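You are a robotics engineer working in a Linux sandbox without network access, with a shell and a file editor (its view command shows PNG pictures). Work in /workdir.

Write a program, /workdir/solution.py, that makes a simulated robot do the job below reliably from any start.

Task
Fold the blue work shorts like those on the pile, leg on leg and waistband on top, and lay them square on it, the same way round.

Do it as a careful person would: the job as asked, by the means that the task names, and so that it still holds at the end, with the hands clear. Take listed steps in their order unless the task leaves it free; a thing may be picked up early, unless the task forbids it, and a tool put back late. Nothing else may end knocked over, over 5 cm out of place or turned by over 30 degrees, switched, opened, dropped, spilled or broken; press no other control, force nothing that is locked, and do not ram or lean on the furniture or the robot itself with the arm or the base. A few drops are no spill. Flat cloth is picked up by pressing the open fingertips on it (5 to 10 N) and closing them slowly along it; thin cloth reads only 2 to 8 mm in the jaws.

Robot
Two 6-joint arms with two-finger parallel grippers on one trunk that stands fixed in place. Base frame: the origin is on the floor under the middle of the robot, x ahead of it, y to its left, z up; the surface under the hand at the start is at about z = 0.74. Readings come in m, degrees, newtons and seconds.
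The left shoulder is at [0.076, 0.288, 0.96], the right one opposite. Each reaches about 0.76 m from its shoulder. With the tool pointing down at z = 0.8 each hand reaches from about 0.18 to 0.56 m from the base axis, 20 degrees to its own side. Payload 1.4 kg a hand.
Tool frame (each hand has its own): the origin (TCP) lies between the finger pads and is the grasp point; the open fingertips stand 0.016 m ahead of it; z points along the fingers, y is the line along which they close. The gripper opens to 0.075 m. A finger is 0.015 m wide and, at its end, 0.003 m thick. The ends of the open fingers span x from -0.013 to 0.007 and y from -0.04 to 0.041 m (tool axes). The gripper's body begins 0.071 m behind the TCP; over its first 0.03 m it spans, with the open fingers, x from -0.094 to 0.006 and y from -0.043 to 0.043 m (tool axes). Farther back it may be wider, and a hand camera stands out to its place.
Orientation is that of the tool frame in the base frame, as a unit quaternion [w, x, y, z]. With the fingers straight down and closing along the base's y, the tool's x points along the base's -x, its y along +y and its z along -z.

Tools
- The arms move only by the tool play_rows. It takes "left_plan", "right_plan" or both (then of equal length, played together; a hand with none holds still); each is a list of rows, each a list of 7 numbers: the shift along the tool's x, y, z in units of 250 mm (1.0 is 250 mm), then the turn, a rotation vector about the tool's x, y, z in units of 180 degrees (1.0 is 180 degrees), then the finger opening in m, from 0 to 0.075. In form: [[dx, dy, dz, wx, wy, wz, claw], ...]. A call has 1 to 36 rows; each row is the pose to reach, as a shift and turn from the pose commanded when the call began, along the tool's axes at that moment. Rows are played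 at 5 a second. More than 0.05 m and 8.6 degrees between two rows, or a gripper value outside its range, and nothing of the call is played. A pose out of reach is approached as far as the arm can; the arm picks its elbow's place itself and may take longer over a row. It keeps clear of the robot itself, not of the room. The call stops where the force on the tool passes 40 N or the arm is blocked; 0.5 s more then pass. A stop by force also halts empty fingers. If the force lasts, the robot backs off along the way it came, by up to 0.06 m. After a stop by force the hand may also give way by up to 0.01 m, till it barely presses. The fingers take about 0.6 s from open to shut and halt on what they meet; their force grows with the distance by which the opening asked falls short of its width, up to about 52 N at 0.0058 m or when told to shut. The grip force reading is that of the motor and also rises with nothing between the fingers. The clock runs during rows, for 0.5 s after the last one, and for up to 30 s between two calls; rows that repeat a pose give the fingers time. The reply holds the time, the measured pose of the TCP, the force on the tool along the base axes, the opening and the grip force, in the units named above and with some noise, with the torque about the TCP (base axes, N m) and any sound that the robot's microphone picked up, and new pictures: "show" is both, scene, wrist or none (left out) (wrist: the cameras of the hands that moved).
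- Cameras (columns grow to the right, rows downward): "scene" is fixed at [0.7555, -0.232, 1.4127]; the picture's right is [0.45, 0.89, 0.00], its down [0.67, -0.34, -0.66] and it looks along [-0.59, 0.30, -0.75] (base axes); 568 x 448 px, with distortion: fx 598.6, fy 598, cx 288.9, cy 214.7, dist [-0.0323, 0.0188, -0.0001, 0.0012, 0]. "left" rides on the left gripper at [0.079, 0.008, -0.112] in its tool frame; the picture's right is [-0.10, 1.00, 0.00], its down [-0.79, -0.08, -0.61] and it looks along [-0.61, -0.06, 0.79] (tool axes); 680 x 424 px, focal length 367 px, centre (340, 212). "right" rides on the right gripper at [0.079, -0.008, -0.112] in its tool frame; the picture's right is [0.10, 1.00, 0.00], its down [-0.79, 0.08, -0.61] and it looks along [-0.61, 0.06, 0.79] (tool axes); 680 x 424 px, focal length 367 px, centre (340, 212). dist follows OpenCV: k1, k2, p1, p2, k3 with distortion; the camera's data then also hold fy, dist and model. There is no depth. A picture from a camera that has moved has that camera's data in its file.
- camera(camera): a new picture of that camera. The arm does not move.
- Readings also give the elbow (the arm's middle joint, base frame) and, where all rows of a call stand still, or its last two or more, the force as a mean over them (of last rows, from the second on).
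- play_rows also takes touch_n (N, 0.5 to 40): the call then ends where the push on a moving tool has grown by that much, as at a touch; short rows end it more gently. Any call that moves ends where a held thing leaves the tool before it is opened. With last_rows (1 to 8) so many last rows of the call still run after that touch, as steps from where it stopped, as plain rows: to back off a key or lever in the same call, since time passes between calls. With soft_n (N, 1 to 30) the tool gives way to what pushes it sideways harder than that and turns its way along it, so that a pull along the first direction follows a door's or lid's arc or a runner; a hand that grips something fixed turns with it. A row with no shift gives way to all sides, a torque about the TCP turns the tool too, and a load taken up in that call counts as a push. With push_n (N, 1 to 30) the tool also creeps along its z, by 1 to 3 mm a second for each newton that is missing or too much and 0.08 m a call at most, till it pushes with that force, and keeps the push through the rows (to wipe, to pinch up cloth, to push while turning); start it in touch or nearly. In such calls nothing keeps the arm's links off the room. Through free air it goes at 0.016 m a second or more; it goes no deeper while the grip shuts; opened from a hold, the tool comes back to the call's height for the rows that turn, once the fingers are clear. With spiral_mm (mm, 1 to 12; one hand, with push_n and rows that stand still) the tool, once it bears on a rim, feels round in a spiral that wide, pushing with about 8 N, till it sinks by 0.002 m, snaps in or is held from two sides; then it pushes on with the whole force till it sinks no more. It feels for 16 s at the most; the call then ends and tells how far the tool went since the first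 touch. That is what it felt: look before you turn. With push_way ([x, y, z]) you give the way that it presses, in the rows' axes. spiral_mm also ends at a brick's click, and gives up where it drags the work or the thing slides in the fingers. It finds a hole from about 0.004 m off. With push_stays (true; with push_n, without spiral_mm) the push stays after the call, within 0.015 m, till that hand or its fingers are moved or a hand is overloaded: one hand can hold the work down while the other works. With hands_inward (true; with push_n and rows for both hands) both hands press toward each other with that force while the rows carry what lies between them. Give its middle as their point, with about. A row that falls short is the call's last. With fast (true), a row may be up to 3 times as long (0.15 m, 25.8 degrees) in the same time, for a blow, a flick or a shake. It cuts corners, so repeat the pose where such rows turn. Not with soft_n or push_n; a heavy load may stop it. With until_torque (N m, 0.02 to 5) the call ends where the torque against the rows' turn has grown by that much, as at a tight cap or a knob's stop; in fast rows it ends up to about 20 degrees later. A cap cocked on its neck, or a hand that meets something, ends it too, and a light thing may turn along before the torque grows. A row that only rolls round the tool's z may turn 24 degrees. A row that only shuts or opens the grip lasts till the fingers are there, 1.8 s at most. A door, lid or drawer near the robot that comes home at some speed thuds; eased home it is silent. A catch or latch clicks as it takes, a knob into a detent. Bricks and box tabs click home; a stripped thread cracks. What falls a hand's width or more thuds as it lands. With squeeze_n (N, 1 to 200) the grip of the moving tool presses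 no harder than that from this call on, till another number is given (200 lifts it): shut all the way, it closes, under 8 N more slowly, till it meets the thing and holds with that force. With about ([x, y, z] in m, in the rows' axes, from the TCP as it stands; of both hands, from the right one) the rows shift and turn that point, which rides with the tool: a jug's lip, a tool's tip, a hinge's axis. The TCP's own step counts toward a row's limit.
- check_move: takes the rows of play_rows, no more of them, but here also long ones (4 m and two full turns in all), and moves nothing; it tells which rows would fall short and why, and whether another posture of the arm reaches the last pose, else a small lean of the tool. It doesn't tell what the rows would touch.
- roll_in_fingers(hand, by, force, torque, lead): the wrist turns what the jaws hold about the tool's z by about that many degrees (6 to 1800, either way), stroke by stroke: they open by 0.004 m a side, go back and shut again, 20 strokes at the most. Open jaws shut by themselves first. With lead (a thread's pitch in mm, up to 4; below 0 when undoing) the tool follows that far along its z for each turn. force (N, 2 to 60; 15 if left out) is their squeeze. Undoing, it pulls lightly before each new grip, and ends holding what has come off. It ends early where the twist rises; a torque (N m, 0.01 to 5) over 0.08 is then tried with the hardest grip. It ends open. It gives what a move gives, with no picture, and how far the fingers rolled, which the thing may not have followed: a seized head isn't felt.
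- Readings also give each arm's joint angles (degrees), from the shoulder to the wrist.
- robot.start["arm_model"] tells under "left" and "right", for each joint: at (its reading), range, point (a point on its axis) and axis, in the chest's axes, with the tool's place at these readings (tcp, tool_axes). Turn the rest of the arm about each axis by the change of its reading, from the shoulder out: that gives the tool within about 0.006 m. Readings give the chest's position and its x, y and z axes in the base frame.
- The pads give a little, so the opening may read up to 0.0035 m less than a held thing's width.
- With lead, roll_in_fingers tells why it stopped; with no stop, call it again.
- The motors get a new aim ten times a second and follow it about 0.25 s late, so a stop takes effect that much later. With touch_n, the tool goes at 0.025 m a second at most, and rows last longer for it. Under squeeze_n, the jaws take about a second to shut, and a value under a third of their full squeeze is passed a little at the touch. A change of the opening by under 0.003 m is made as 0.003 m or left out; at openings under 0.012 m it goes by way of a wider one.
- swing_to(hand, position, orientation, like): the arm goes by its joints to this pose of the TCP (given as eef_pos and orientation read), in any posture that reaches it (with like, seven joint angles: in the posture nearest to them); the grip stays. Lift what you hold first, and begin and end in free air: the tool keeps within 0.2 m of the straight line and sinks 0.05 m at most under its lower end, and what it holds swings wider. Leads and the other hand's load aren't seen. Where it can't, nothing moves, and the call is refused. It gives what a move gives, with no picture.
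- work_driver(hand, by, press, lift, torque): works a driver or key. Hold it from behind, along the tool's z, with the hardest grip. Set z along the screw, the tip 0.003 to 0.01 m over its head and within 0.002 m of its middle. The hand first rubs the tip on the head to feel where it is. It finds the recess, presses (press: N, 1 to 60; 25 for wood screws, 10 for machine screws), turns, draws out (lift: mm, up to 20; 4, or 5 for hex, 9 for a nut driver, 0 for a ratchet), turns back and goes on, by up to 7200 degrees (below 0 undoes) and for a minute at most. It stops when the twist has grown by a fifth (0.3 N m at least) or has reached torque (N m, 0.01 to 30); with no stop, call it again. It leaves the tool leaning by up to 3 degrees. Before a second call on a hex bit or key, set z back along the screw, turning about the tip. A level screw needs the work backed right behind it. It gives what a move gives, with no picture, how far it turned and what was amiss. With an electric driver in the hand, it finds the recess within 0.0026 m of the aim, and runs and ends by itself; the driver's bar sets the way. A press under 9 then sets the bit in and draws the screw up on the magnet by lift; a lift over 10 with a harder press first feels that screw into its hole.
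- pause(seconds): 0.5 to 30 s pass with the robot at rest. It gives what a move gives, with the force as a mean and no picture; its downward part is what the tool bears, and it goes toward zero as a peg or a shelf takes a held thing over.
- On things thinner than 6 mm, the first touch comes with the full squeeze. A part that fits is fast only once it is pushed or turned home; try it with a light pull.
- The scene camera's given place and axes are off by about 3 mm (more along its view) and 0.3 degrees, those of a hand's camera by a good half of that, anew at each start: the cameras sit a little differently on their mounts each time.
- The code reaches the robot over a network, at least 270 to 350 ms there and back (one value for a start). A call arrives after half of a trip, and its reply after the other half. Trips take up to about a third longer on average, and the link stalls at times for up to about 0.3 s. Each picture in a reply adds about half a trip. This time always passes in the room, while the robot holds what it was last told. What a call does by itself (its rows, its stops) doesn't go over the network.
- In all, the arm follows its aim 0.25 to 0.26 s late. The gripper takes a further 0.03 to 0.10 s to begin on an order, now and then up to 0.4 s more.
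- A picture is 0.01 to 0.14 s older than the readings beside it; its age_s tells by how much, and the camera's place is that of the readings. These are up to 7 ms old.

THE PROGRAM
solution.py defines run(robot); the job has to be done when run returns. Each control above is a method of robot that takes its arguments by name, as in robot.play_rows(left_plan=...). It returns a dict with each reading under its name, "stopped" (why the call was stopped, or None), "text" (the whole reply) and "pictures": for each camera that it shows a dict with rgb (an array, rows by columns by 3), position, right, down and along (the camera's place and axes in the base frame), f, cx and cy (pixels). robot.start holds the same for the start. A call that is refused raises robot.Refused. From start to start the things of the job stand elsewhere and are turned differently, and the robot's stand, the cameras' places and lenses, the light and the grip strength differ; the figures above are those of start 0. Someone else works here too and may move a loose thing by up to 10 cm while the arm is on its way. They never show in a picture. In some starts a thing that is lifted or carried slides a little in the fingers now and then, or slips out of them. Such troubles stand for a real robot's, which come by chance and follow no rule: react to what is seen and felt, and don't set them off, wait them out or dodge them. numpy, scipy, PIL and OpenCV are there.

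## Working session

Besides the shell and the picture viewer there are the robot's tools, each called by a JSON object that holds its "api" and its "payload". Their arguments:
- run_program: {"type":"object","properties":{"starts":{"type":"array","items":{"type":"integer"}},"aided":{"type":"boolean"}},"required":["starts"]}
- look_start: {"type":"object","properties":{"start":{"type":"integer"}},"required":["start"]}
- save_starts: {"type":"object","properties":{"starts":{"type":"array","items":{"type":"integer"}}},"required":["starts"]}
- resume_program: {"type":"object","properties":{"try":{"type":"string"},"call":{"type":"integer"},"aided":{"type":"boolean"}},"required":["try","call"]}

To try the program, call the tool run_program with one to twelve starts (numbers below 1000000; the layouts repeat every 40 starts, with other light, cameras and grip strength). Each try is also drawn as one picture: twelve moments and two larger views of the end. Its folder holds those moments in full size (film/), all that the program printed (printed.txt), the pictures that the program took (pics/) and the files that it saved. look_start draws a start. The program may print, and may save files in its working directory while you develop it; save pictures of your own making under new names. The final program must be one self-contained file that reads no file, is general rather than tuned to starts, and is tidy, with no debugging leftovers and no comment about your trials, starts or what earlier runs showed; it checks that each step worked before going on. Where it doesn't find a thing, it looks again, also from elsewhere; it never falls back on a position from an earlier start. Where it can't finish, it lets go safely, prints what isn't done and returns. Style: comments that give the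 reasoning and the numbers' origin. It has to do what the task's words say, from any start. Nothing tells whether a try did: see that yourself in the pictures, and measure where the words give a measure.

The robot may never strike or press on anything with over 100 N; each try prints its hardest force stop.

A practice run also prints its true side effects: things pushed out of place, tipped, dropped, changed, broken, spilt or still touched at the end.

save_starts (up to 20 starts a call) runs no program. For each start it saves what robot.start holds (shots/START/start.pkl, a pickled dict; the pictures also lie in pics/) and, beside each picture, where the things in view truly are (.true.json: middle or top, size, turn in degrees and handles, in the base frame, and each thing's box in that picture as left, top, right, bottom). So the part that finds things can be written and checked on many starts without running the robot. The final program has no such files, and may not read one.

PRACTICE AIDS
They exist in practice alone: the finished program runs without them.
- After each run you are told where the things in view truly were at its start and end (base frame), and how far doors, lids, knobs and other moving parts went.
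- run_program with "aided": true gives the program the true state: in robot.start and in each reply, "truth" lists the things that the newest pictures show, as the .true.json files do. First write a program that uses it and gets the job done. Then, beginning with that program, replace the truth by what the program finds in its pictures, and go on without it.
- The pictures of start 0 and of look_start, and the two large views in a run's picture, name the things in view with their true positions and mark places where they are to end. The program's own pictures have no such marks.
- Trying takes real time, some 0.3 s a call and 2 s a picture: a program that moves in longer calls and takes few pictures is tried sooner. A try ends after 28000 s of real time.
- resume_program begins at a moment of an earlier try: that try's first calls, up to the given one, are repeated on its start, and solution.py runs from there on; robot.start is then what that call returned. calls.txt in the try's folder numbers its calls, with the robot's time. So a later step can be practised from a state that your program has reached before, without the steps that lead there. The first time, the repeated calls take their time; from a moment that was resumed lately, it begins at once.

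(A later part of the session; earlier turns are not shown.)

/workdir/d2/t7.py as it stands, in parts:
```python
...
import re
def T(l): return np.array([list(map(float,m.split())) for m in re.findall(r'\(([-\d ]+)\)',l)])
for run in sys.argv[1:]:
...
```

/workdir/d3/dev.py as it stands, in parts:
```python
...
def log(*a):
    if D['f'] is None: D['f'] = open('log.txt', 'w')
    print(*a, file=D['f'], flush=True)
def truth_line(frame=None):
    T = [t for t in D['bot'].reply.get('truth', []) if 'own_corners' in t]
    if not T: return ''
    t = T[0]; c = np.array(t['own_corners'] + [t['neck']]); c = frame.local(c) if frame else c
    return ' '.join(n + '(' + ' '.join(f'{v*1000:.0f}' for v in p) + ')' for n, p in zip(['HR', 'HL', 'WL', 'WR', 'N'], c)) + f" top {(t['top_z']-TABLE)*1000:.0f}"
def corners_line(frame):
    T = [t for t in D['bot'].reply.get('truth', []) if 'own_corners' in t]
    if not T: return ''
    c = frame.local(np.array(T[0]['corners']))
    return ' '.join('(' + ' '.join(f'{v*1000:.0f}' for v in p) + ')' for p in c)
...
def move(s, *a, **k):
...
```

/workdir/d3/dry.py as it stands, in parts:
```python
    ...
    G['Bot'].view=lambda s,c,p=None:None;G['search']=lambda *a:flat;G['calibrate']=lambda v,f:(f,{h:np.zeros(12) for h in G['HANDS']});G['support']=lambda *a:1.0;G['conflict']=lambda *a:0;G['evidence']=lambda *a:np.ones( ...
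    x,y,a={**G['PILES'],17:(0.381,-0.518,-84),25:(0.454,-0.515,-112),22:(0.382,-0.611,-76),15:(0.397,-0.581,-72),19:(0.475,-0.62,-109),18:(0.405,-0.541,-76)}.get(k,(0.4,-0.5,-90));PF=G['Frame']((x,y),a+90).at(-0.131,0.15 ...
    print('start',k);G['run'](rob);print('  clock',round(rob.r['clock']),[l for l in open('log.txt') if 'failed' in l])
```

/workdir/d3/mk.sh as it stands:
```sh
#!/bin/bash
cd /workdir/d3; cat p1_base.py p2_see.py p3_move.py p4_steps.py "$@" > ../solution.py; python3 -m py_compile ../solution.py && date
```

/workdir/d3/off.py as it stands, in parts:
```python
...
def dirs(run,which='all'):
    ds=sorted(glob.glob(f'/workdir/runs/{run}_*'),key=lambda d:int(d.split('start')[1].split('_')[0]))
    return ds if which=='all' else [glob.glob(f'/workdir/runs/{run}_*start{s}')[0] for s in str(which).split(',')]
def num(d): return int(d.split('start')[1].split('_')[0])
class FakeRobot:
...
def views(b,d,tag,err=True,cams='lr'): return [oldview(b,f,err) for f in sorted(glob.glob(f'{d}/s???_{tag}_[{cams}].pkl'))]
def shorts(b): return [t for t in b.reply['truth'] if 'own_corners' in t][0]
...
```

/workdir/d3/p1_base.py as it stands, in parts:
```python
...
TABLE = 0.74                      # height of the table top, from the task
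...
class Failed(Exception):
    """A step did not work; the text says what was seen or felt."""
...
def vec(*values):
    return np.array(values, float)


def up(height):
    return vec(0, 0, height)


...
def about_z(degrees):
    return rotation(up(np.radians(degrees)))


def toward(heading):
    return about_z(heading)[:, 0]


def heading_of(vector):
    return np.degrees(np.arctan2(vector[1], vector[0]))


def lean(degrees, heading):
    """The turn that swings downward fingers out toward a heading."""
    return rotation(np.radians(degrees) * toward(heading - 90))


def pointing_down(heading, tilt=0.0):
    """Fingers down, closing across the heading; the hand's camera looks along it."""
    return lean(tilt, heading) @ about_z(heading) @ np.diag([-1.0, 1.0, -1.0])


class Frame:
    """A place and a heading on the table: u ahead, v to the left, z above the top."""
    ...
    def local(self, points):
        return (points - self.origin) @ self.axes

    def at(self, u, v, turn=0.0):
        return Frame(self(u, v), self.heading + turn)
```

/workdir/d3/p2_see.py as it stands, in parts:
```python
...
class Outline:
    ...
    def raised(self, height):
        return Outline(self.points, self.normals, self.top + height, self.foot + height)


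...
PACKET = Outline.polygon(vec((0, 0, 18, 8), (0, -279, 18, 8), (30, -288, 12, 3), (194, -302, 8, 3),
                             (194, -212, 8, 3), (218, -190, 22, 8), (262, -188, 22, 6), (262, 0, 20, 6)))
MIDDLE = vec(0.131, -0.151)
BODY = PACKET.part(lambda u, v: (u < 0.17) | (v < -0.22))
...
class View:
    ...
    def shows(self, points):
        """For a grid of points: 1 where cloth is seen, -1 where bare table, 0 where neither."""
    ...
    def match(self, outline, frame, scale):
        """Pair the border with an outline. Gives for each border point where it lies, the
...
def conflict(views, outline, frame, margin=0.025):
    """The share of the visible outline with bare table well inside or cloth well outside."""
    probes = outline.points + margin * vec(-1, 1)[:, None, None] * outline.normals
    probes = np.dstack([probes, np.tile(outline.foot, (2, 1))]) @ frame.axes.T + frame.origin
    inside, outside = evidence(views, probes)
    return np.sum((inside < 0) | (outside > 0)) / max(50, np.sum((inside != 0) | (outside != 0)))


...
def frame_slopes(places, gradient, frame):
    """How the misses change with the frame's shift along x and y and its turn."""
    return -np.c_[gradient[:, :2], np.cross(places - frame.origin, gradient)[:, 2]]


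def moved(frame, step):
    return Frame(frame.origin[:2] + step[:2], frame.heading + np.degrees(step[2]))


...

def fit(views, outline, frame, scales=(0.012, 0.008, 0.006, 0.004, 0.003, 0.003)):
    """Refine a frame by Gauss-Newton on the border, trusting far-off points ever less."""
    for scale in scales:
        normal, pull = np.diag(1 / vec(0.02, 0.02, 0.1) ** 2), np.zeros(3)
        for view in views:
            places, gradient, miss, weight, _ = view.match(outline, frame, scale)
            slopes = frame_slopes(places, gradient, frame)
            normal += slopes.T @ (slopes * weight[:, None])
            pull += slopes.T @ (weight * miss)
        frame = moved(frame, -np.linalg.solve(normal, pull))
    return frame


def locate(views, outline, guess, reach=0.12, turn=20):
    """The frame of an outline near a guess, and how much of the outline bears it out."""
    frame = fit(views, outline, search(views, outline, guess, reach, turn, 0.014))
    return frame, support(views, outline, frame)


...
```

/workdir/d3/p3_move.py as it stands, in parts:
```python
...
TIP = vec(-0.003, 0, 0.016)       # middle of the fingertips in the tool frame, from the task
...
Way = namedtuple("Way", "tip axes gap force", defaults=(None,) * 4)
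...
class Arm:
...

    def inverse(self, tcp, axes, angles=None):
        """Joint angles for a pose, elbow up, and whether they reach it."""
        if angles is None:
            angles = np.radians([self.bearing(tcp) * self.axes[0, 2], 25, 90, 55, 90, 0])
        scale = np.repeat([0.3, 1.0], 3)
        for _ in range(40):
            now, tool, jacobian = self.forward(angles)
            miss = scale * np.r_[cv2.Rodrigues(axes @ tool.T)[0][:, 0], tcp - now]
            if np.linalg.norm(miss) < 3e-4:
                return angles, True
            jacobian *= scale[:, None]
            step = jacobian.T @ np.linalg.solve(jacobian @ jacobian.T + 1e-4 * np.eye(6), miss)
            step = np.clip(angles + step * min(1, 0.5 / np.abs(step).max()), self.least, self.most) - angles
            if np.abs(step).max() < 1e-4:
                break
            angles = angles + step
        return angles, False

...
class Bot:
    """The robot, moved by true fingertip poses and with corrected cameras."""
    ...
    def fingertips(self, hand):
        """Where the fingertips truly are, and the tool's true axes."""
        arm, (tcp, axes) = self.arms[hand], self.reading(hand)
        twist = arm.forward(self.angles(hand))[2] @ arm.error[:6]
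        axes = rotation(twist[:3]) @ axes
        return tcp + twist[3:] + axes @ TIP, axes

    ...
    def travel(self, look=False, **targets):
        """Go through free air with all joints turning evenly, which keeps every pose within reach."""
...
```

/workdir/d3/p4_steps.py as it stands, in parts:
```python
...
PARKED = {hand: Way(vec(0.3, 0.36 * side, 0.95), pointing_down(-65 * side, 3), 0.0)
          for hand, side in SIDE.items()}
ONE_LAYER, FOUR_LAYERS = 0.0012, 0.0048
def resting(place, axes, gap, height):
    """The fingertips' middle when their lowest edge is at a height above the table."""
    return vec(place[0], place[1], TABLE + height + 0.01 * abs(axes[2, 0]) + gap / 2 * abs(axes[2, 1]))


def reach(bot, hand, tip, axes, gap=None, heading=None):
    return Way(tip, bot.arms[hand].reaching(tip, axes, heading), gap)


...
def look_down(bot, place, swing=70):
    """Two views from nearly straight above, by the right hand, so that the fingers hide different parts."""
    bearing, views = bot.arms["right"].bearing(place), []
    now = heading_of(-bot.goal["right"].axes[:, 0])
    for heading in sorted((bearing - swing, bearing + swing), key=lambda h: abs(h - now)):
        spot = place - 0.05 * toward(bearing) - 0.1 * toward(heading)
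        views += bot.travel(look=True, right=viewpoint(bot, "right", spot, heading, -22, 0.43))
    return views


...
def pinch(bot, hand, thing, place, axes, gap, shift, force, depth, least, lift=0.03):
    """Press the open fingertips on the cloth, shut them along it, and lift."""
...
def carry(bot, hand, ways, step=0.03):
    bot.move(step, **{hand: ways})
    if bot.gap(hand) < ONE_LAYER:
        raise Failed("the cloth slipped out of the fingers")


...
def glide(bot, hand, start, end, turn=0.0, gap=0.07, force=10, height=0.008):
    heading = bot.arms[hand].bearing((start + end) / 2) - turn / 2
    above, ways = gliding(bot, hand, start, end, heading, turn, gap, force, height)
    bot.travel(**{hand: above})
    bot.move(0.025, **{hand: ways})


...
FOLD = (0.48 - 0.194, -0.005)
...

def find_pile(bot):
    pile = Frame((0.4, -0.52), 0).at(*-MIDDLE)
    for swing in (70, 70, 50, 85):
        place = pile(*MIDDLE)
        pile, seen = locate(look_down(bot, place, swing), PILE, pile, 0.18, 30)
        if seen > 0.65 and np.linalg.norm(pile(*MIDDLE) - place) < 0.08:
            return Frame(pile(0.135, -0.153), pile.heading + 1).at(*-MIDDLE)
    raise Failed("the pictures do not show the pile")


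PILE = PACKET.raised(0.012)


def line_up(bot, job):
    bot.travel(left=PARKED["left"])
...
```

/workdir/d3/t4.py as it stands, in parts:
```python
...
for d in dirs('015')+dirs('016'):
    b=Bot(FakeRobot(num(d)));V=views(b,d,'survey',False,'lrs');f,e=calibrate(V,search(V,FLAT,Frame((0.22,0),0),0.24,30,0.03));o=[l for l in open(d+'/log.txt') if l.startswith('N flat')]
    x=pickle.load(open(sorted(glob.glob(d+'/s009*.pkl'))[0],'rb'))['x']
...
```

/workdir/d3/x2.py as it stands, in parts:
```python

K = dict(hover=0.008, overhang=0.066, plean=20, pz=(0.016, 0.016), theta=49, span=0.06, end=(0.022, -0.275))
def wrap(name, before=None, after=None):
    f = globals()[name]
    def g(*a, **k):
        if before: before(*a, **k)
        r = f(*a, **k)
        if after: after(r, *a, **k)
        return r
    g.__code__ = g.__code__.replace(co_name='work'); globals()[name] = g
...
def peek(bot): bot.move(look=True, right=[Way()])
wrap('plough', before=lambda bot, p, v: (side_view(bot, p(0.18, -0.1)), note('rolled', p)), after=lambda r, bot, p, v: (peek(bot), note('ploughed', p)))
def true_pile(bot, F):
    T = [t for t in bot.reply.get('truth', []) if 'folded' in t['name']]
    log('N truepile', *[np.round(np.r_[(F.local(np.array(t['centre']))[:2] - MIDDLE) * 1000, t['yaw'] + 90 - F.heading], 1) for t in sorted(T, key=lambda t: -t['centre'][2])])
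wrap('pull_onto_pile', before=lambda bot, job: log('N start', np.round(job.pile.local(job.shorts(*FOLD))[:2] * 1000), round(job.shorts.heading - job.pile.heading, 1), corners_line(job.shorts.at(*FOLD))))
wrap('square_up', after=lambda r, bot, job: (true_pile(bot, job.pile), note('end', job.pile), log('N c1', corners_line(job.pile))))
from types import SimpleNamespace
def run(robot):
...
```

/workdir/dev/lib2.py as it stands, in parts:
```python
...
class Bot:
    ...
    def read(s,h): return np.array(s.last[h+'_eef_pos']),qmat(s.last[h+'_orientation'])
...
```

```bash
cd /workdir/d3; cat > sm.py <<'E'
# compact per-start summary: sm.py RUN [p][d][e]
import sys,re,glob,numpy as np
def T(l): return np.array([list(map(float,m.split())) for m in re.findall(r'\(([-\d ]+)\)',l[l.index('HR'):] if 'HR' in l else l)])
f=lambda x:'('+' '.join(f'{v:.0f}' for v in x)+')'
W=sys.argv[2] if len(sys.argv)>2 else 'pe'
for d in sorted(glob.glob(f'/workdir/runs/{sys.argv[1]}_*'),key=lambda d:int(d.split('start')[1])):
    L=open(d+'/log.txt').read().split('\n');G=lambda t:[l for l in L if l.startswith('N '+t+' ')];g=lambda t:(G(t) or [''])[-1]
    o=f"{d.split('start')[1]} {g('variant')[10:]}"
    if 'g' in W: o+=f" gaps {' '.join(l[6:] for l in G('gap'))} stops {sum(l.startswith('STOP') for l in L)}"
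    if 'p' in W:
        for l in G('ploughed'):
            if 'HR' in l: s=T(l);o+=' |'+''.join(f(s[i]) for i in (2,3,4))
        l=g('BODY.unroll_band')
        if 'HR' in l: s=T(l);o+=' hem'+f(s[0])+f(s[1])+f' N{s[4,0]:.0f}'
    if 'd' in W:
        o+=' '+g('start')[8:].split('(')[0]
        for l in G('drag'):
            if 'HR' in l: s=T(l);o+=' |'+f(np.array(l.split('[')[1].split(']')[0].split(),float))+f(s[0])+f(s[1])
    if 'e' in W and 'HR' in g('end'):
        s=T(g('end'));c=T(g('c1'));p=np.array(g('truepile').split('[')[1].split(']')[0].split(),float)
        o+=f" END over n{-c[:,0].min():.0f} f{c[:,0].max()-262:.0f} r{-302-c[:,1].min():.0f} l{c[:,1].max():.0f} HR{f(s[0])} HL{f(s[1])} W{f(s[2])}{f(s[3])} N{f(s[4])} top{g('end').split('top')[-1]} pile{f(p)}"
    print(o)
    for l in G('failed')+G('said'): print('     ',l[:200])
E
python3 sm.py 017 gp; python3 sm.py 017 d;  python3 sm.py 017 e
```

```text
0 ac gaps 5.1 2.1 11.4 12.5 stops 0 |(274 -183 4)(265 -184 28)(270 -3 25) hem(195 -308 2)(194 -302 18) N273
8 ce gaps 7.6 3.4 7.6 7.6 stops 0 |(258 -167 9)(245 -186 24)(247 -8 32) hem(203 -308 3)(192 -294 22) N257
10 dc gaps 4.2 3.4 8.2 7.7 stops 0 |(247 -164 7)(232 -174 38)(233 4 31) hem(192 -307 3)(188 -292 23) N245
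15 ad gaps 4.6 3.8 8.2 6.8 stops 0 |(275 -167 4)(263 -170 31)(259 12 25) hem(191 -305 2)(190 -300 22) N262
17 ba gaps 7.9 6.1 7.6 7.2 stops 0 |(284 -168 6)(260 -176 44)(283 -4 26) hem(203 -307 2)(190 -309 17) N265
18 dg gaps 4.8 6.7 10.0 7.8 stops 0 |(256 -177 3)(243 -181 30)(247 -2 27) hem(205 -307 2)(201 -300 20) N258
19 cf gaps 7.0 3.4 7.8 6.2 stops 0 |(265 -159 12)(251 -188 27)(252 -11 29) hem(202 -312 3)(192 -300 19) N261
21 cb gaps 4.4 3.1 8.6 8.4 stops 0 |(249 -164 5)(238 -173 36)(235 4 31) hem(191 -306 2)(187 -294 21) N248
22 cf gaps 3.6 4.2 8.4 7.2 stops 0 |(271 -156 10)(256 -175 38)(257 -3 29) hem(204 -308 2)(195 -296 24) N262
23 bb gaps 5.4 3.0 7.7 7.7 stops 1 |(288 -188 5)(274 -189 40)(298 -12 25) hem(193 -309 2)(186 -298 21) N263
24 cd gaps 4.4 3.4 7.5 7.2 stops 0 |(275 -173 6)(263 -182 26)(267 0 25) hem(194 -307 2)(188 -299 23) N269
25 be gaps 7.6 5.7 8.5 6.1 stops 0 |(275 -169 7)(261 -183 35)(265 -2 26) hem(191 -309 3)(185 -295 24) N265
0 ac [174. 335.] 4.6  |(186 81 112)(282 6 4)(289 3 17) |(190 -82 117)(238 14 16)(268 5 32) |(96 -184 94)(179 -78 33)(203 -108 33) |(26 -263 55)(123 -152 33)(147 -179 34)
8 ce [116. 336.] 0.8  |(106 82 154)(209 21 4)(212 9 42) |(125 -154 149)(162 -32 33)(198 -85 35) |(95 -187 115)(156 -43 33)(192 -99 34) |(31 -258 53)(123 -105 33)(153 -163 34)
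10 dc [173. 338.] 1.5  |(172 83 114)(277 -1 1)(280 6 18) |(190 -79 117)(233 30 17)(249 18 18) |(97 -182 99)(175 -71 33)(190 -92 33) |(30 -259 55)(131 -141 33)(142 -165 33)
15 ad [181. 336.] 0.3  |(173 83 114)(279 -3 4)(288 -4 27) |(190 -79 113)(255 8 1)(283 -10 16) |(98 -184 96)(184 -69 33)(220 -124 33) |(34 -262 55)(132 -142 33)(164 -193 33)
17 ba [292. 302.] 0.5  |(273 34 52)(436 -43 2)(423 -45 14) |(219 -66 69)(388 -118 2)(376 -124 11) |(102 -188 74)(282 -228 8)(271 -245 31) |(28 -265 51)(223 -305 29)(206 -320 39)
18 dg [220. 337.] 1.0  |(216 84 98)(351 -13 2)(353 -6 19) |(214 -60 95)(344 -84 1)(354 -88 17) |(97 -183 88)(279 -188 30)(276 -229 41) |(31 -261 54)(221 -263 33)(216 -303 44)
19 cf [180. 346.] 3.8  |(188 90 149)(289 12 3)(285 18 19) |(187 -80 152)(219 25 5)(244 13 31) |(95 -182 110)(162 -37 33)(188 -77 33) |(29 -262 54)(114 -106 33)(136 -145 33)
21 cb [276. 330.] 3.5  |(282 77 93)(411 -8 2)(413 5 20) |(205 -55 96)(347 -113 2)(349 -102 20) |(92 -184 84)(262 -224 24)(260 -221 44) |(30 -262 53)(206 -291 31)(202 -291 49)
22 cf [173. 339.] 0.9  |(169 85 154)(254 13 1)(254 18 20) |(190 -79 154)(185 21 6)(239 5 33) |(97 -184 115)(135 -36 33)(189 -96 34) |(33 -261 53)(95 -98 33)(142 -147 34)
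23 bb [278. 330.] 2.3  |(279 76 91)(397 -16 2)(390 -5 19) |(207 -57 92)(348 -114 2)(340 -107 18) |(95 -182 85)(262 -225 33)(244 -225 50) |(31 -264 53)(205 -296 35)(186 -297 53)
24 cd [172. 334.] 4.6  |(180 78 110)(295 -5 2)(293 -0 23) |(185 -79 111)(245 26 10)(265 8 25) |(94 -187 97)(184 -77 33)(198 -113 33) |(30 -265 55)(129 -148 33)(143 -181 33)
25 be [115. 336.] 3.9  |(120 80 148)(207 12 6)(209 14 30) |(122 -157 146)(161 -75 34)(166 -93 34) |(95 -188 113)(155 -83 34)(161 -103 34) |(32 -261 55)(115 -137 35)(121 -158 33)
0 ac END over n8 f-3 r-24 l2 HR(123 -152 33) HL(147 -179 34) W(259 -181 35)(250 -188 54) N(256 -3 58) top 72 pile(8 -2 2)
8 ce END over n35 f-33 r-32 l35 HR(123 -105 33) HL(153 -163 34) W(250 -120 35)(229 -163 41) N(218 17 60) top 72 pile(6 7 2)
10 dc END over n26 f-29 r-26 l11 HR(131 -141 33) HL(142 -165 33) W(245 -157 35)(233 -178 57) N(228 3 62) top 67 pile(-4 -1 1)
15 ad END over n-10 f14 r-27 l-2 HR(132 -142 33) HL(164 -193 33) W(273 -184 35)(262 -197 54) N(274 -11 58) top 73 pile(3 -7 0)
17 ba END over n-14 f21 r3 l-1 HR(223 -305 28) HL(206 -320 38) W(279 -186 35)(254 -205 68) N(279 -31 59) top 74 pile(13 5 1)
18 dg END over n-9 f4 r1 l-4 HR(221 -263 33) HL(216 -303 44) W(271 -182 34)(254 -197 52) N(264 -16 60) top 61 pile(10 -3 2)
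19 cf END over n2 f0 r-25 l18 HR(114 -106 33) HL(136 -145 33) W(279 -137 41)(257 -182 41) N(257 -3 58) top 66 pile(10 6 2)
21 cb END over n12 f-19 r-11 l11 HR(206 -291 30) HL(202 -291 49) W(257 -159 35)(242 -177 57) N(240 2 62) top 70 pile(-6 1 1)
22 cf END over n-6 f5 r-26 l9 HR(95 -98 33) HL(142 -147 34) W(278 -151 33)(260 -184 45) N(262 -8 59) top 67 pile(16 4 2)
23 bb END over n21 f-17 r-5 l3 HR(205 -297 34) HL(186 -298 52) W(262 -173 35)(243 -184 66) N(243 -3 59) top 71 pile(2 -4 2)
24 cd END over n20 f-14 r-18 l2 HR(129 -148 33) HL(143 -181 33) W(261 -171 36)(246 -188 48) N(245 -5 60) top 71 pile(4 -6 2)
25 be END over n41 f-24 r-22 l34 HR(116 -137 34) HL(121 -158 33) W(252 -127 34)(238 -163 48) N(218 21 53) top 71 pile(4 -1 1)
```

```bash
cd /workdir/d3; cat > t5.py <<'E'
from off import *
TOP=PACKET.raised(0.032)
def on_pile(views,before,frame,inset=0.005,out=TOP):
    for scale in (0.05,0.04,0.03,0.02,0.015,0.012,0.012,0.012):
        normal, pull = np.diag(1 / vec(0.02, 0.02, 0.1) ** 2), np.zeros(3)
        for view in views:
            old=min(before,key=lambda o:np.linalg.norm(o.position-view.position))
            places, gradient, miss, weight, _ = view.match(out, frame, scale)
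            added=old.shows((places-inset*gradient*(1,1,0))[None])[0]<0
            weight=weight*(added|(miss<0))
            slopes = frame_slopes(places, gradient, frame)
            normal += slopes.T @ (slopes * weight[:, None]);pull += slopes.T @ (weight * miss)
        frame = moved(frame, -np.linalg.solve(normal, pull))
    return frame
def truepose(b,P):
    t=shorts(b);c=P.local(np.array(t['corners']))[:,:2];o=P.local(np.array(t['own_corners']+[t['neck']]))[:,:2]
    M=np.array([(0,0),(0,-0.279),(0.194,-0.302),(0.262,0)]);C=np.array([c[np.argmin(np.linalg.norm(c-m,axis=1))] for m in M]);
    ok=np.linalg.norm(C-M,axis=1)<0.07;M,C=M[ok],C[ok]
    a,bb=M-M.mean(0),C-C.mean(0);h=np.degrees(np.arctan2((a[:,0]*bb[:,1]-a[:,1]*bb[:,0]).sum(),(a*bb).sum()))
    return np.r_[(C.mean(0)+about_z(h)[:2,:2]@(MIDDLE-M.mean(0))-MIDDLE)*1000,h]
if __name__=='__main__':
  for run in sys.argv[1].split(','):
    for d in dirs(run):
        b=Bot(FakeRobot(num(d)));B=views(b,d,'findpile')[-2:] or views(b,d,'lineup')[:-2][-2:];V=views(b,d,'final') or views(b,d,'squareup')
        if not V: continue
        l=[l for l in open(d+'/log.txt') if l.startswith('N end ')][-1].split('(')[1].split(')')[0].split();P=Frame((float(l[0])/1000,float(l[1])/1000),float(l[2]))
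        f=on_pile(V,B,P);e=np.r_[(P.local(f(*MIDDLE))[:2]-MIDDLE)*1000,f.heading-P.heading]
        try: t=truepose(b,P)
        except Exception: continue
        print(run,num(d),t.round(0),e.round(0),(e-t).round(0),round(np.linalg.norm(B[0].position-V[0].position),2))
E
python3 t5.py 014,015,016,017 2>/dev/null | tr -s ' '
```

```text
014 0 [18. 32. 4.] [14. 25. 6.] [-4. -7. 2.] 0.09
014 1 [13. 15. 6.] [13. 2. 4.] [ 0. -13. -2.] 0.01
014 2 [15. 21. 1.] [ 5. 14. 12.] [-10. -7. 10.] 0.09
014 3 [14. 22. 5.] [ 6. 20. 3.] [-9. -3. -2.] 0.01
014 4 [ 4. 24. 6.] [ 7. 19. 7.] [ 3. -5. 1.] 0.09
014 5 [28. 26. 0.] [36. 24. 3.] [ 9. -1. 3.] 0.05
014 6 [-4. 55. 0.] [2. 5. 2.] [ 6. -50. 2.] 0.09
014 7 [ 2. 33. 9.] [ 2. 22. 5.] [ -0. -11. -4.] 0.1
014 9 [-2. 18. 2.] [ 2. 15. 4.] [ 4. -3. 2.] 0.1
014 11 [14. 22. 6.] [-3. 8. -0.] [-17. -13. -6.] 0.1
014 13 [-9. 10. 1.] [ 7. 13. 2.] [16. 3. 1.] 0.11
014 14 [14. 34. 7.] [16. 29. 9.] [ 2. -4. 2.] 0.0
015 1 [22. -6. -2.] [ 8. -13. 2.] [-14. -8. 4.] 0.0
015 2 [ -6. -16. -6.] [ -3. -16. -5.] [ 3. -0. 1.] 0.17
015 3 [16. -1. 0.] [13. -4. 1.] [-3. -3. 1.] 0.01
015 4 [ 6. -6. -2.] [ 1. -11. -2.] [-4. -5. 1.] 0.17
015 5 [-10. -9. 3.] [ 5. -6. 3.] [14. 4. 0.] 0.14
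015 6 [ 5. -17. -5.] [ 5. -15. -2.] [0. 3. 3.] 0.17
015 7 [-2. -5. 0.] [ 1. -15. 1.] [ 3. -10. 1.] 0.18
015 9 [-10. -6. 2.] [ 5. -12. 3.] [14. -5. 1.] 0.18
015 11 [18. 3. 1.] [11. 0. 4.] [-7. -2. 3.] 0.0
015 13 [ 4. -7. -2.] [ 6. -5. 0.] [2. 2. 3.] 0.19
015 14 [36. 7. 2.] [20. 3. 2.] [-16. -3. -0.] 0.01
016 8 [-5. 5. 2.] [-4. 4. 4.] [ 1. -1. 1.] 0.21
016 18 [6. 2. 1.] [-1. -1. 3.] [-6. -3. 1.] 0.15
017 0 [-3. 1. 1.] [-8. 1. 2.] [-5. -0. 2.] 0.17
017 8 [-16. 21. 8.] [-13. 15. 9.] [ 3. -6. 1.] 0.21
017 10 [-17. 7. 3.] [-8. 3. 4.] [ 9. -4. 0.] 0.01
017 15 [10. -3. -1.] [ 1. -2. -2.] [-9. 0. -1.] 0.14
017 17 [21. -6. -1.] [ 4. -18. 1.] [-17. -12. 2.] 0.15
017 18 [13. -4. 1.] [ 7. -8. 5.] [-6. -4. 4.] 0.15
017 19 [10. 7. 4.] [1. 6. 2.] [-9. -2. -2.] 0.01
017 21 [-5. 8. 3.] [6. 0. 6.] [11. -8. 2.] 0.01
017 22 [13. 6. 2.] [-2. 3. 1.] [-15. -3. -1.] 0.01
017 23 [-6. -1. 4.] [-6. -4. 5.] [-0. -3. 1.] 0.17
017 24 [-7. -3. 3.] [-8. 0. 5.] [-1. 3. 2.] 0.15
017 25 [-17. 16. 10.] [-15. 14. 10.] [ 2. -2. 0.] 0.2
```

```bash
cd /workdir/d3; python3 - <<'E'
s=open('p2_see.py').read()
a=s.index("def fit(");b=s.index("def locate(")
s=s[:a]+'''def fit(views, outline, frame, scales=(0.012, 0.008, 0.006, 0.004, 0.003, 0.003), before=None):
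    """Refine a frame by Gauss-Newton on the border, trusting far-off points ever less."""
    for scale in scales:
        normal, pull = np.diag(1 / vec(0.02, 0.02, 0.1) ** 2), np.zeros(3)
        for view in views:
            places, gradient, miss, weight, _ = view.match(outline, frame, scale)
            if before and len(places):
                old = min(before, key=lambda other: np.linalg.norm(other.position - view.position))
                weight = weight * ((miss < 0) | (old.shows((places - gradient * (0.005, 0.005, 0))[None])[0] < 0))
            slopes = frame_slopes(places, gradient, frame)
            normal += slopes.T @ (slopes * weight[:, None])
            pull += slopes.T @ (weight * miss)
        frame = moved(frame, -np.linalg.solve(normal, pull))
    return frame


'''+s[b:]
s=s.replace("SWUNG = ","PILE, ON_PILE = PACKET.raised(0.012), PACKET.raised(0.032)\nSWUNG = ")
open('p2_see.py','w').write(s)
s=open('p4_steps.py').read()
s=s.replace("PILE = PACKET.raised(0.012)\n\n\n","")
a=s.index("def find_pile(");
s=s[:a]+'''def find_pile(bot, job):
    pile = Frame((0.4, -0.52), 0).at(*-MIDDLE)
    for swing in (70, 70, 50, 85):
        job.outlook = pile(*MIDDLE), swing
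        job.before = look_down(bot, *job.outlook)
        pile, seen = locate(job.before, PILE, pile, 0.18, 30)
        if seen > 0.65 and np.linalg.norm(pile(*MIDDLE) - job.outlook[0]) < 0.08:
            job.pile = Frame(pile(0.135, -0.153), pile.heading + 2).at(*-MIDDLE)
            return
    raise Failed("the pictures do not show the pile")


def line_up(bot, job):
    bot.travel(left=PARKED["left"])
    find_pile(bot, job)
    goal = job.pile.at(*K["corner"]).at(0, 0.279)
    for _ in range(3):
        packet = job.shorts.at(*FOLD)
        start, end = packet(0.09, -0.15), goal(0.09, -0.15)
        way = np.linalg.norm(end - start)
        glide(bot, "right", start, end + (end - start) / way * min(0.016, 0.1 * way), 1.1 * (goal.heading - packet.heading))
        job.shorts = goal.at(-FOLD[0], -FOLD[1])
        views = look_down(bot, goal(*MIDDLE))
        packet = locate(views, PACKET, goal)[0]
        job.shorts = packet.at(-FOLD[0], -FOLD[1])
        if conflict(views, PILE, job.pile) > 0.3:
            raise Failed("the pile is no longer where it was seen")
        if np.linalg.norm(packet(*MIDDLE) - goal(*MIDDLE)) < 0.04 and abs(packet.heading - goal.heading) < 12:
            return
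    raise Failed("the folded pair does not slide")


def pull_onto_pile(bot, job):
    packet, pile = job.shorts.at(*FOLD), job.pile
    span, tilt = K["span"], 10
    while True:
        axes = lean(tilt, packet.heading) @ pointing_down(packet.heading - 88)
        if tilt > 30 or bot.arms["right"].inverse(packet(span / 2, -0.255, 0.06) - axes @ TIP, axes)[1]:
            break
        tilt += 3
    log('N tilt', tilt)
    pinch(bot, "right", (BODY, packet), packet(span / 2 - 0.007, -0.255), axes, span / np.cos(np.radians(tilt)),
          -span / 2 * packet.u, 10, 0.002, FOUR_LAYERS)
    job.shorts = pile.at(-FOLD[0], -FOLD[1])
    end, via, lift, turned = pile(*K["end"]), pile(*K["via"]), K["lift"], packet.heading - pile.heading
    for tip, turn, tilt in ((resting(bot.goal["right"].tip, axes, 0, lift), turned, K["lean"]), (via + up(lift), turned, K["lean"]),
                            (via + 0.6 * (end - via) + up(lift - 0.005), 0.3 * turned, K["lean"]), (end + up(0.05), 0, 15)):
        axes = lean(tilt, pile.heading + turn) @ pointing_down(pile.heading + turn - 85)
        carry(bot, "right", [reach(bot, "right", tip, axes)]); log('N drag', np.round(pile.local(bot.fingertips('right')[0]) * 1000), truth_line(pile), 'C', corners_line(pile))
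    opened, drawn, lifted = (reach(bot, "right", end - by * pile.u + up(z), axes, 0.035)
                             for by, z in ((0.01, 0.054), (0.045, 0.06), (0.045, 0.13)))
    bot.move(0.02, right=[opened, Way(), drawn, lifted])


def square_up(bot, job):
    pile = job.pile
    for last in (False, False, True):
        top = fit(look_down(bot, *job.outlook), ON_PILE, pile, (0.05, 0.04, 0.03, 0.02, 0.015, 0.012, 0.012), job.before)
        off = max(np.linalg.norm(top(*corner) - pile(*corner)) for corner in PACKET.points[::20])
        seen_top(bot, pile, top, off)
        if off < K["off"] or last:
            return
        glide(bot, "right", top(0.11, -0.14), pile(0.11, -0.14), pile.heading - top.heading, force=K["gforce"], height=0.04)
'''
open('p4_steps.py','w').write(s)
s=open('x2.py').read()
s=s.replace("wrap('plough'","#wrap('plough'")
s=s.replace("plean=20, pz=(0.016, 0.016)","plean=25, pz=(0.015, 0.022), off=0.012, gforce=8, lift=0.085, lean=30")
a=s.index("    V = {0:");b=s.index("    try:")
s=s[:a]+'''    V = {0: 'a', 24: 'b', 17: 'c', 21: 'd', 25: 'a', 10: 'b', 22: 'c', 15: 'd', 19: 'c', 23: 'a', 8: 'b', 18: 'd'}[k]; K['gforce'] = (4, 8, 12)[k % 3]; log('N variant', V, K['gforce'])
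    K.update(zip(('corner', 'via'), dict(a=((0.19, 0.07, 60), (0.25, -0.12)), b=((0.2, 0.07, 40), (0.26, -0.08)), c=((0.17, 0.07, 60), (0.21, -0.17)), d=((0.2, 0.07, 25), (0.27, -0.02)))[V]))
'''+s[b:]
s=s.replace("from types import","""def true_pose(bot, P):
    T = [t for t in bot.reply.get('truth', []) if 'own_corners' in t]; Q = [t for t in bot.reply.get('truth', []) if 'folded' in t['name'] and t['centre'][2] > 0.755]
    if not T or not Q: return ''
    P = Frame(Q[0]['centre'], Q[0]['yaw'] + 90).at(*-MIDDLE); c = P.local(np.array(T[0]['corners']))[:, :2]
    M = np.array([(0, 0), (0, -0.279), (0.194, -0.302), (0.262, 0)]); C = np.array([c[np.argmin(np.linalg.norm(c - m, axis=1))] for m in M])
    a, b = M - M.mean(0), C - C.mean(0); h = np.degrees(np.arctan2((a[:, 0] * b[:, 1] - a[:, 1] * b[:, 0]).sum(), (a * b).sum()))
    return str(np.r_[(C.mean(0) + about_z(h)[:2, :2] @ (MIDDLE - M.mean(0)) - MIDDLE) * 1000, h].round().astype(int))
def seen_top(bot, P, top, off): log('N top seen', np.r_[(P.local(top(*MIDDLE))[:2] - MIDDLE) * 1000, top.heading - P.heading, off * 1000].round().astype(int), 'true', true_pose(bot, P), truth_line(P))
from types import""")
open('x2.py','w').write(s)
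s=open('dry.py').read()
s=s.replace("G['fit']=lambda v,o,g,*a:g","G['fit']=lambda v,o,g,*a:g.at(0.02,0,4) if len(a)>1 else g")
open('dry.py','w').write(s)
E
./mk.sh dev.py x2.py; for k in 0 24 17 21 25 10 22 15 19 23 8 18; do python3 dry.py $k | cut -c1-200 | tr '\n' ' '; grep -E 'tilt' /tmp/dry/log.txt; done
```

```text
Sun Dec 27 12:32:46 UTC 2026
start 0   clock 210 [] N tilt 10
start 24   clock 212 [] N tilt 10
start 17   clock 214 [] N tilt 10
start 21   clock 221 [] N tilt 10
start 25   clock 215 [] N tilt 16
start 10   clock 222 [] N tilt 10
start 22   clock 155 ['N failed [ 0.21 -0.31  1.02] is out of reach\n'] start 15   clock 213 [] N tilt 10
start 19   clock 222 [] N tilt 22
start 23   clock 213 [] N tilt 10
start 8   clock 215 [] N tilt 10
start 18   clock 211 [] N tilt 10
```

```bash
cd /workdir/d3; python3 - <<'E'
s=open('p4_steps.py').read()
s=s.replace('''        spot = place - 0.05 * toward(bearing) - 0.1 * toward(heading)
''','''        spot = place - inward * toward(bearing) - 0.1 * toward(heading)
''').replace('''    now = heading_of(-bot.goal["right"].axes[:, 0])
''','''    now = heading_of(-bot.goal["right"].axes[:, 0])
    inward = min(0.05, bot.arms["right"].distance(place) - 0.28)
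''')
open('p4_steps.py','w').write(s)
s=open('p3_move.py').read()
s=s.replace('''    def inverse(''','''    def distance(self, place):
        return np.linalg.norm((place - self.points[0])[:2])

    def inverse(''')
open('p3_move.py','w').write(s)
E
cat > t6.py <<'E'
from off import *
exec(open('p4_steps.py').read())
b=Bot(FakeRobot(0));b.travel=lambda look=False,**k:[1]
for r in np.arange(0.15,0.75,0.03):
    o=''
    for be in (-60,-30,0,30,60):
        for sw in (50,70,85):
            try: look_down(b,vec(0.06,-0.3,TABLE)+r*toward(be),sw);o+='.'
            except Failed: o+='X'
        o+=' '
    print(round(r,2),o)
E
python3 t6.py; ./mk.sh dev.py x2.py; python3 dry.py 22,15,8
```

```text
0.15 ... ... ... ... ... 
0.18 ... ... ... ... ... 
0.21 ... ... ... ... ... 
0.24 ... ... ... ... ... 
0.27 ... ... ... ... ... 
0.3 ... ... ... ... ... 
0.33 ... ... ... ... ... 
0.36 ... ... ... ... ... 
0.39 ... ... ... ... ... 
0.42 ... ... ... ... ... 
0.45 ... ... ... ... ... 
0.48 ... ... ... ... ... 
0.51 ... ... ... ... ... 
0.54 ... ... ... ... ... 
0.57 ... ... ... ... ... 
0.6 ... ... ... ... ... 
0.63 ... ... ... ... ... 
0.66 ... ... ... ... ... 
0.69 ... ... ... ... ... 
0.72 ... ... ... ... ... 
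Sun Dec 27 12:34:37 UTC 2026
start 22
  clock 223 []
start 15
  clock 213 []
start 8
  clock 215 []
```

{"api": "run_program", "payload": {"starts": [0,8,24,17,21,25,10,18,22,15,19,23], "aided": true}}

```text
start 0: the program ran to its end; ended at 220 s after 70 calls; force stops 0; side effects: none; picture: runs/018_start0/film.png
truly, at the start (base frame, m): blue work shorts middle [0.476, -0.05, 0.743], its own corners (two of the hem, then the upper outer ends) [[0.735, -0.35, 0.746], [0.691, 0.283, 0.746], [0.221, 0.131, 0.747], [0.249, -0.261, 0.751]], the middle of its top edge [0.235, -0.067, 0.742], 100% lying open; folded blue shorts middle [0.446, -0.565, 0.764], turned -101.0 degrees; folded blue shorts middle [0.431, -0.554, 0.748], turned -104.0 degrees
truly, at the end (base frame, m): blue work shorts middle [0.427, -0.535, 0.782], its own corners (two of the hem, then the upper outer ends) [[0.496, -0.708, 0.776], [0.485, -0.706, 0.79], [0.571, -0.597, 0.776], [0.548, -0.615, 0.798]], the middle of its top edge [0.584, -0.437, 0.802], 30% lying open; folded blue shorts middle [0.446, -0.565, 0.764], turned -101.0 degrees; folded blue shorts middle [0.431, -0.554, 0.748], turned -104.0 degrees

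start 8: the program ran to its end; ended at 236 s after 69 calls; force stops 0; side effects: none; picture: runs/018_start8/film.png
truly, at the start (base frame, m): blue work shorts middle [0.476, 0.05, 0.743], its own corners (two of the hem, then the upper outer ends) [[0.735, -0.25, 0.746], [0.691, 0.383, 0.746], [0.221, 0.231, 0.747], [0.249, -0.161, 0.751]], the middle of its top edge [0.235, 0.033, 0.742], 100% lying open; folded blue shorts middle [0.441, -0.465, 0.764], turned -77.0 degrees; folded blue shorts middle [0.424, -0.463, 0.748], turned -80.0 degrees
truly, at the end (base frame, m): blue work shorts middle [0.406, -0.455, 0.781], its own corners (two of the hem, then the upper outer ends) [[0.548, -0.59, 0.773], [0.526, -0.579, 0.791], [0.557, -0.448, 0.778], [0.547, -0.489, 0.782]], the middle of its top edge [0.509, -0.31, 0.799], 31% lying open; folded blue shorts middle [0.441, -0.465, 0.764], turned -77.0 degrees; folded blue shorts middle [0.424, -0.463, 0.748], turned -80.0 degrees

start 24: the program ran to its end; ended at 220 s after 69 calls; force stops 0; side effects: none; picture: runs/018_start24/film.png
truly, at the start (base frame, m): blue work shorts middle [0.426, 0.0, 0.743], its own corners (two of the hem, then the upper outer ends) [[0.685, -0.3, 0.746], [0.641, 0.333, 0.746], [0.171, 0.181, 0.747], [0.199, -0.211, 0.751]], the middle of its top edge [0.185, -0.017, 0.742], 100% lying open; folded blue shorts middle [0.39, -0.56, 0.764], turned -107.0 degrees; folded blue shorts middle [0.381, -0.544, 0.748], turned -110.0 degrees
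truly, at the end (base frame, m): blue work shorts middle [0.372, -0.534, 0.781], its own corners (two of the hem, then the upper outer ends) [[0.411, -0.717, 0.775], [0.401, -0.714, 0.794], [0.513, -0.613, 0.774], [0.486, -0.628, 0.784]], the middle of its top edge [0.543, -0.45, 0.802], 31% lying open; folded blue shorts middle [0.39, -0.56, 0.764], turned -107.0 degrees; folded blue shorts middle [0.381, -0.544, 0.748], turned -110.0 degrees

start 17: the program ran to its end; ended at 182 s after 55 calls; force stops 0; side effects: none; picture: runs/018_start17/film.png
truly, at the start (base frame, m): blue work shorts middle [0.426, 0.0, 0.743], its own corners (two of the hem, then the upper outer ends) [[0.685, -0.3, 0.746], [0.641, 0.333, 0.746], [0.171, 0.181, 0.747], [0.199, -0.211, 0.751]], the middle of its top edge [0.185, -0.017, 0.742], 100% lying open
truly, at the end (base frame, m): blue work shorts middle [0.296, -0.148, 0.75], its own corners (two of the hem, then the upper outer ends) [[0.496, -0.138, 0.743], [0.475, -0.148, 0.764], [0.378, -0.018, 0.749], [0.418, -0.068, 0.75]], the middle of its top edge [0.265, 0.019, 0.764], 31% lying open; folded blue shorts middle [0.381, -0.518, 0.764], turned -84.0 degrees; folded blue shorts middle [0.363, -0.518, 0.748], turned -86.0 degrees

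start 21: the program ran to its end; ended at 236 s after 71 calls; force stops 0; side effects: none; picture: runs/018_start21/film.png
truly, at the start (base frame, m): blue work shorts middle [0.426, -0.1, 0.743], its own corners (two of the hem, then the upper outer ends) [[0.685, -0.4, 0.746], [0.641, 0.233, 0.746], [0.171, 0.081, 0.747], [0.199, -0.311, 0.751]], the middle of its top edge [0.185, -0.117, 0.742], 100% lying open; folded blue shorts middle [0.425, -0.629, 0.764], turned -88.0 degrees; folded blue shorts middle [0.405, -0.632, 0.748], turned -91.0 degrees
truly, at the end (base frame, m): blue work shorts middle [0.4, -0.608, 0.782], its own corners (two of the hem, then the upper outer ends) [[0.509, -0.761, 0.775], [0.502, -0.761, 0.791], [0.551, -0.631, 0.775], [0.537, -0.654, 0.793]], the middle of its top edge [0.526, -0.471, 0.801], 30% lying open

start 25: the program ran to its end; ended at 230 s after 69 calls; force stops 0; side effects: none; picture: runs/018_start25/film.png
truly, at the start (base frame, m): blue work shorts middle [0.426, 0.0, 0.743], its own corners (two of the hem, then the upper outer ends) [[0.685, -0.3, 0.746], [0.641, 0.333, 0.746], [0.171, 0.181, 0.747], [0.199, -0.211, 0.751]], the middle of its top edge [0.185, -0.017, 0.742], 100% lying open
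truly, at the end (base frame, m): blue work shorts middle [0.438, -0.486, 0.781], its own corners (two of the hem, then the upper outer ends) [[0.473, -0.672, 0.774], [0.467, -0.665, 0.794], [0.582, -0.556, 0.777], [0.555, -0.583, 0.787]], the middle of its top edge [0.608, -0.406, 0.8], 31% lying open; folded blue shorts middle [0.454, -0.515, 0.764], turned -112.0 degrees; folded blue shorts middle [0.449, -0.497, 0.748], turned -114.0 degrees

start 10: the program ran to its end; ended at 244 s after 72 calls; force stops 0; side effects: none; picture: runs/018_start10/film.png
truly, at the start (base frame, m): blue work shorts middle [0.426, -0.1, 0.743], its own corners (two of the hem, then the upper outer ends) [[0.685, -0.4, 0.746], [0.641, 0.233, 0.746], [0.171, 0.081, 0.747], [0.199, -0.311, 0.751]], the middle of its top edge [0.185, -0.117, 0.742], 100% lying open; folded blue shorts middle [0.395, -0.617, 0.764], turned -88.0 degrees; folded blue shorts middle [0.376, -0.619, 0.748], turned -90.0 degrees
truly, at the end (base frame, m): blue work shorts middle [0.368, -0.601, 0.782], its own corners (two of the hem, then the upper outer ends) [[0.471, -0.767, 0.774], [0.464, -0.758, 0.792], [0.516, -0.623, 0.776], [0.496, -0.647, 0.808]], the middle of its top edge [0.496, -0.468, 0.801], 30% lying open; folded blue shorts middle [0.395, -0.617, 0.764], turned -88.0 degrees; folded blue shorts middle [0.376, -0.619, 0.748], turned -90.0 degrees

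start 18: the program ran to its end; ended at 227 s after 69 calls; force stops 0; side effects: none; picture: runs/018_start18/film.png
truly, at the start (base frame, m): blue work shorts middle [0.442, 0.065, 0.743], its own corners (two of the hem, then the upper outer ends) [[0.714, -0.223, 0.747], [0.642, 0.407, 0.747], [0.179, 0.234, 0.747], [0.225, -0.156, 0.751]], the middle of its top edge [0.202, 0.037, 0.742], 100% lying open
truly, at the end (base frame, m): blue work shorts middle [0.371, -0.521, 0.781], its own corners (two of the hem, then the upper outer ends) [[0.511, -0.644, 0.775], [0.504, -0.651, 0.793], [0.529, -0.512, 0.776], [0.519, -0.532, 0.791]], the middle of its top edge [0.463, -0.356, 0.799], 31% lying open; folded blue shorts middle [0.405, -0.541, 0.764], turned -76.0 degrees; folded blue shorts middle [0.387, -0.538, 0.748], turned -79.0 degrees

start 22: the program ran to its end; ended at 251 s after 71 calls; force stops 0; side effects: none; picture: runs/018_start22/film.png
truly, at the start (base frame, m): blue work shorts middle [0.426, -0.1, 0.743], its own corners (two of the hem, then the upper outer ends) [[0.685, -0.4, 0.746], [0.641, 0.233, 0.746], [0.171, 0.081, 0.747], [0.199, -0.311, 0.751]], the middle of its top edge [0.185, -0.117, 0.742], 100% lying open
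truly, at the end (base frame, m): blue work shorts middle [0.341, -0.582, 0.781], its own corners (two of the hem, then the upper outer ends) [[0.492, -0.706, 0.776], [0.469, -0.704, 0.796], [0.488, -0.545, 0.774], [0.488, -0.6, 0.781]], the middle of its top edge [0.426, -0.427, 0.783], 30% lying open; folded blue shorts middle [0.382, -0.611, 0.764], turned -76.0 degrees; folded blue shorts middle [0.364, -0.608, 0.748], turned -79.0 degrees

start 15: the program ran to its end; ended at 196 s after 61 calls; force stops 0; side effects: none; picture: runs/018_start15/film.png
truly, at the start (base frame, m): blue work shorts middle [0.426, -0.05, 0.743], its own corners (two of the hem, then the upper outer ends) [[0.685, -0.35, 0.746], [0.641, 0.283, 0.746], [0.171, 0.131, 0.747], [0.199, -0.261, 0.751]], the middle of its top edge [0.185, -0.067, 0.742], 100% lying open
truly, at the end (base frame, m): blue work shorts middle [0.375, -0.563, 0.782], its own corners (two of the hem, then the upper outer ends) [[0.509, -0.684, 0.775], [0.507, -0.691, 0.789], [0.533, -0.555, 0.775], [0.526, -0.567, 0.794]], the middle of its top edge [0.467, -0.391, 0.796], 30% lying open; folded blue shorts middle [0.375, -0.576, 0.748], turned -75.0 degrees

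start 19: the program ran to its end; ended at 241 s after 73 calls; force stops 0; side effects: none; picture: runs/018_start19/film.png
truly, at the start (base frame, m): blue work shorts middle [0.476, -0.1, 0.743], its own corners (two of the hem, then the upper outer ends) [[0.735, -0.4, 0.746], [0.691, 0.233, 0.746], [0.221, 0.081, 0.747], [0.249, -0.311, 0.751]], the middle of its top edge [0.235, -0.117, 0.742], 100% lying open
truly, at the end (base frame, m): blue work shorts middle [0.446, -0.579, 0.781], its own corners (two of the hem, then the upper outer ends) [[0.511, -0.762, 0.774], [0.501, -0.753, 0.794], [0.589, -0.627, 0.779], [0.567, -0.663, 0.789]], the middle of its top edge [0.601, -0.485, 0.785], 31% lying open; folded blue shorts middle [0.458, -0.604, 0.748], turned -112.0 degrees

start 23: the program ran to its end; ended at 232 s after 69 calls; force stops 0; side effects: none; picture: runs/018_start23/film.png
truly, at the start (base frame, m): blue work shorts middle [0.426, 0.0, 0.743], its own corners (two of the hem, then the upper outer ends) [[0.685, -0.3, 0.746], [0.641, 0.333, 0.746], [0.171, 0.181, 0.747], [0.199, -0.211, 0.751]], the middle of its top edge [0.185, -0.017, 0.742], 100% lying open; folded blue shorts middle [0.407, -0.531, 0.764], turned -91.0 degrees; folded blue shorts middle [0.387, -0.532, 0.748], turned -93.0 degrees
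truly, at the end (base frame, m): blue work shorts middle [0.38, -0.511, 0.781], its own corners (two of the hem, then the upper outer ends) [[0.477, -0.676, 0.773], [0.472, -0.665, 0.799], [0.535, -0.541, 0.774], [0.516, -0.564, 0.784]], the middle of its top edge [0.514, -0.379, 0.8], 30% lying open; folded blue shorts middle [0.407, -0.531, 0.764], turned -91.0 degrees; folded blue shorts middle [0.387, -0.532, 0.748], turned -93.0 degrees
```

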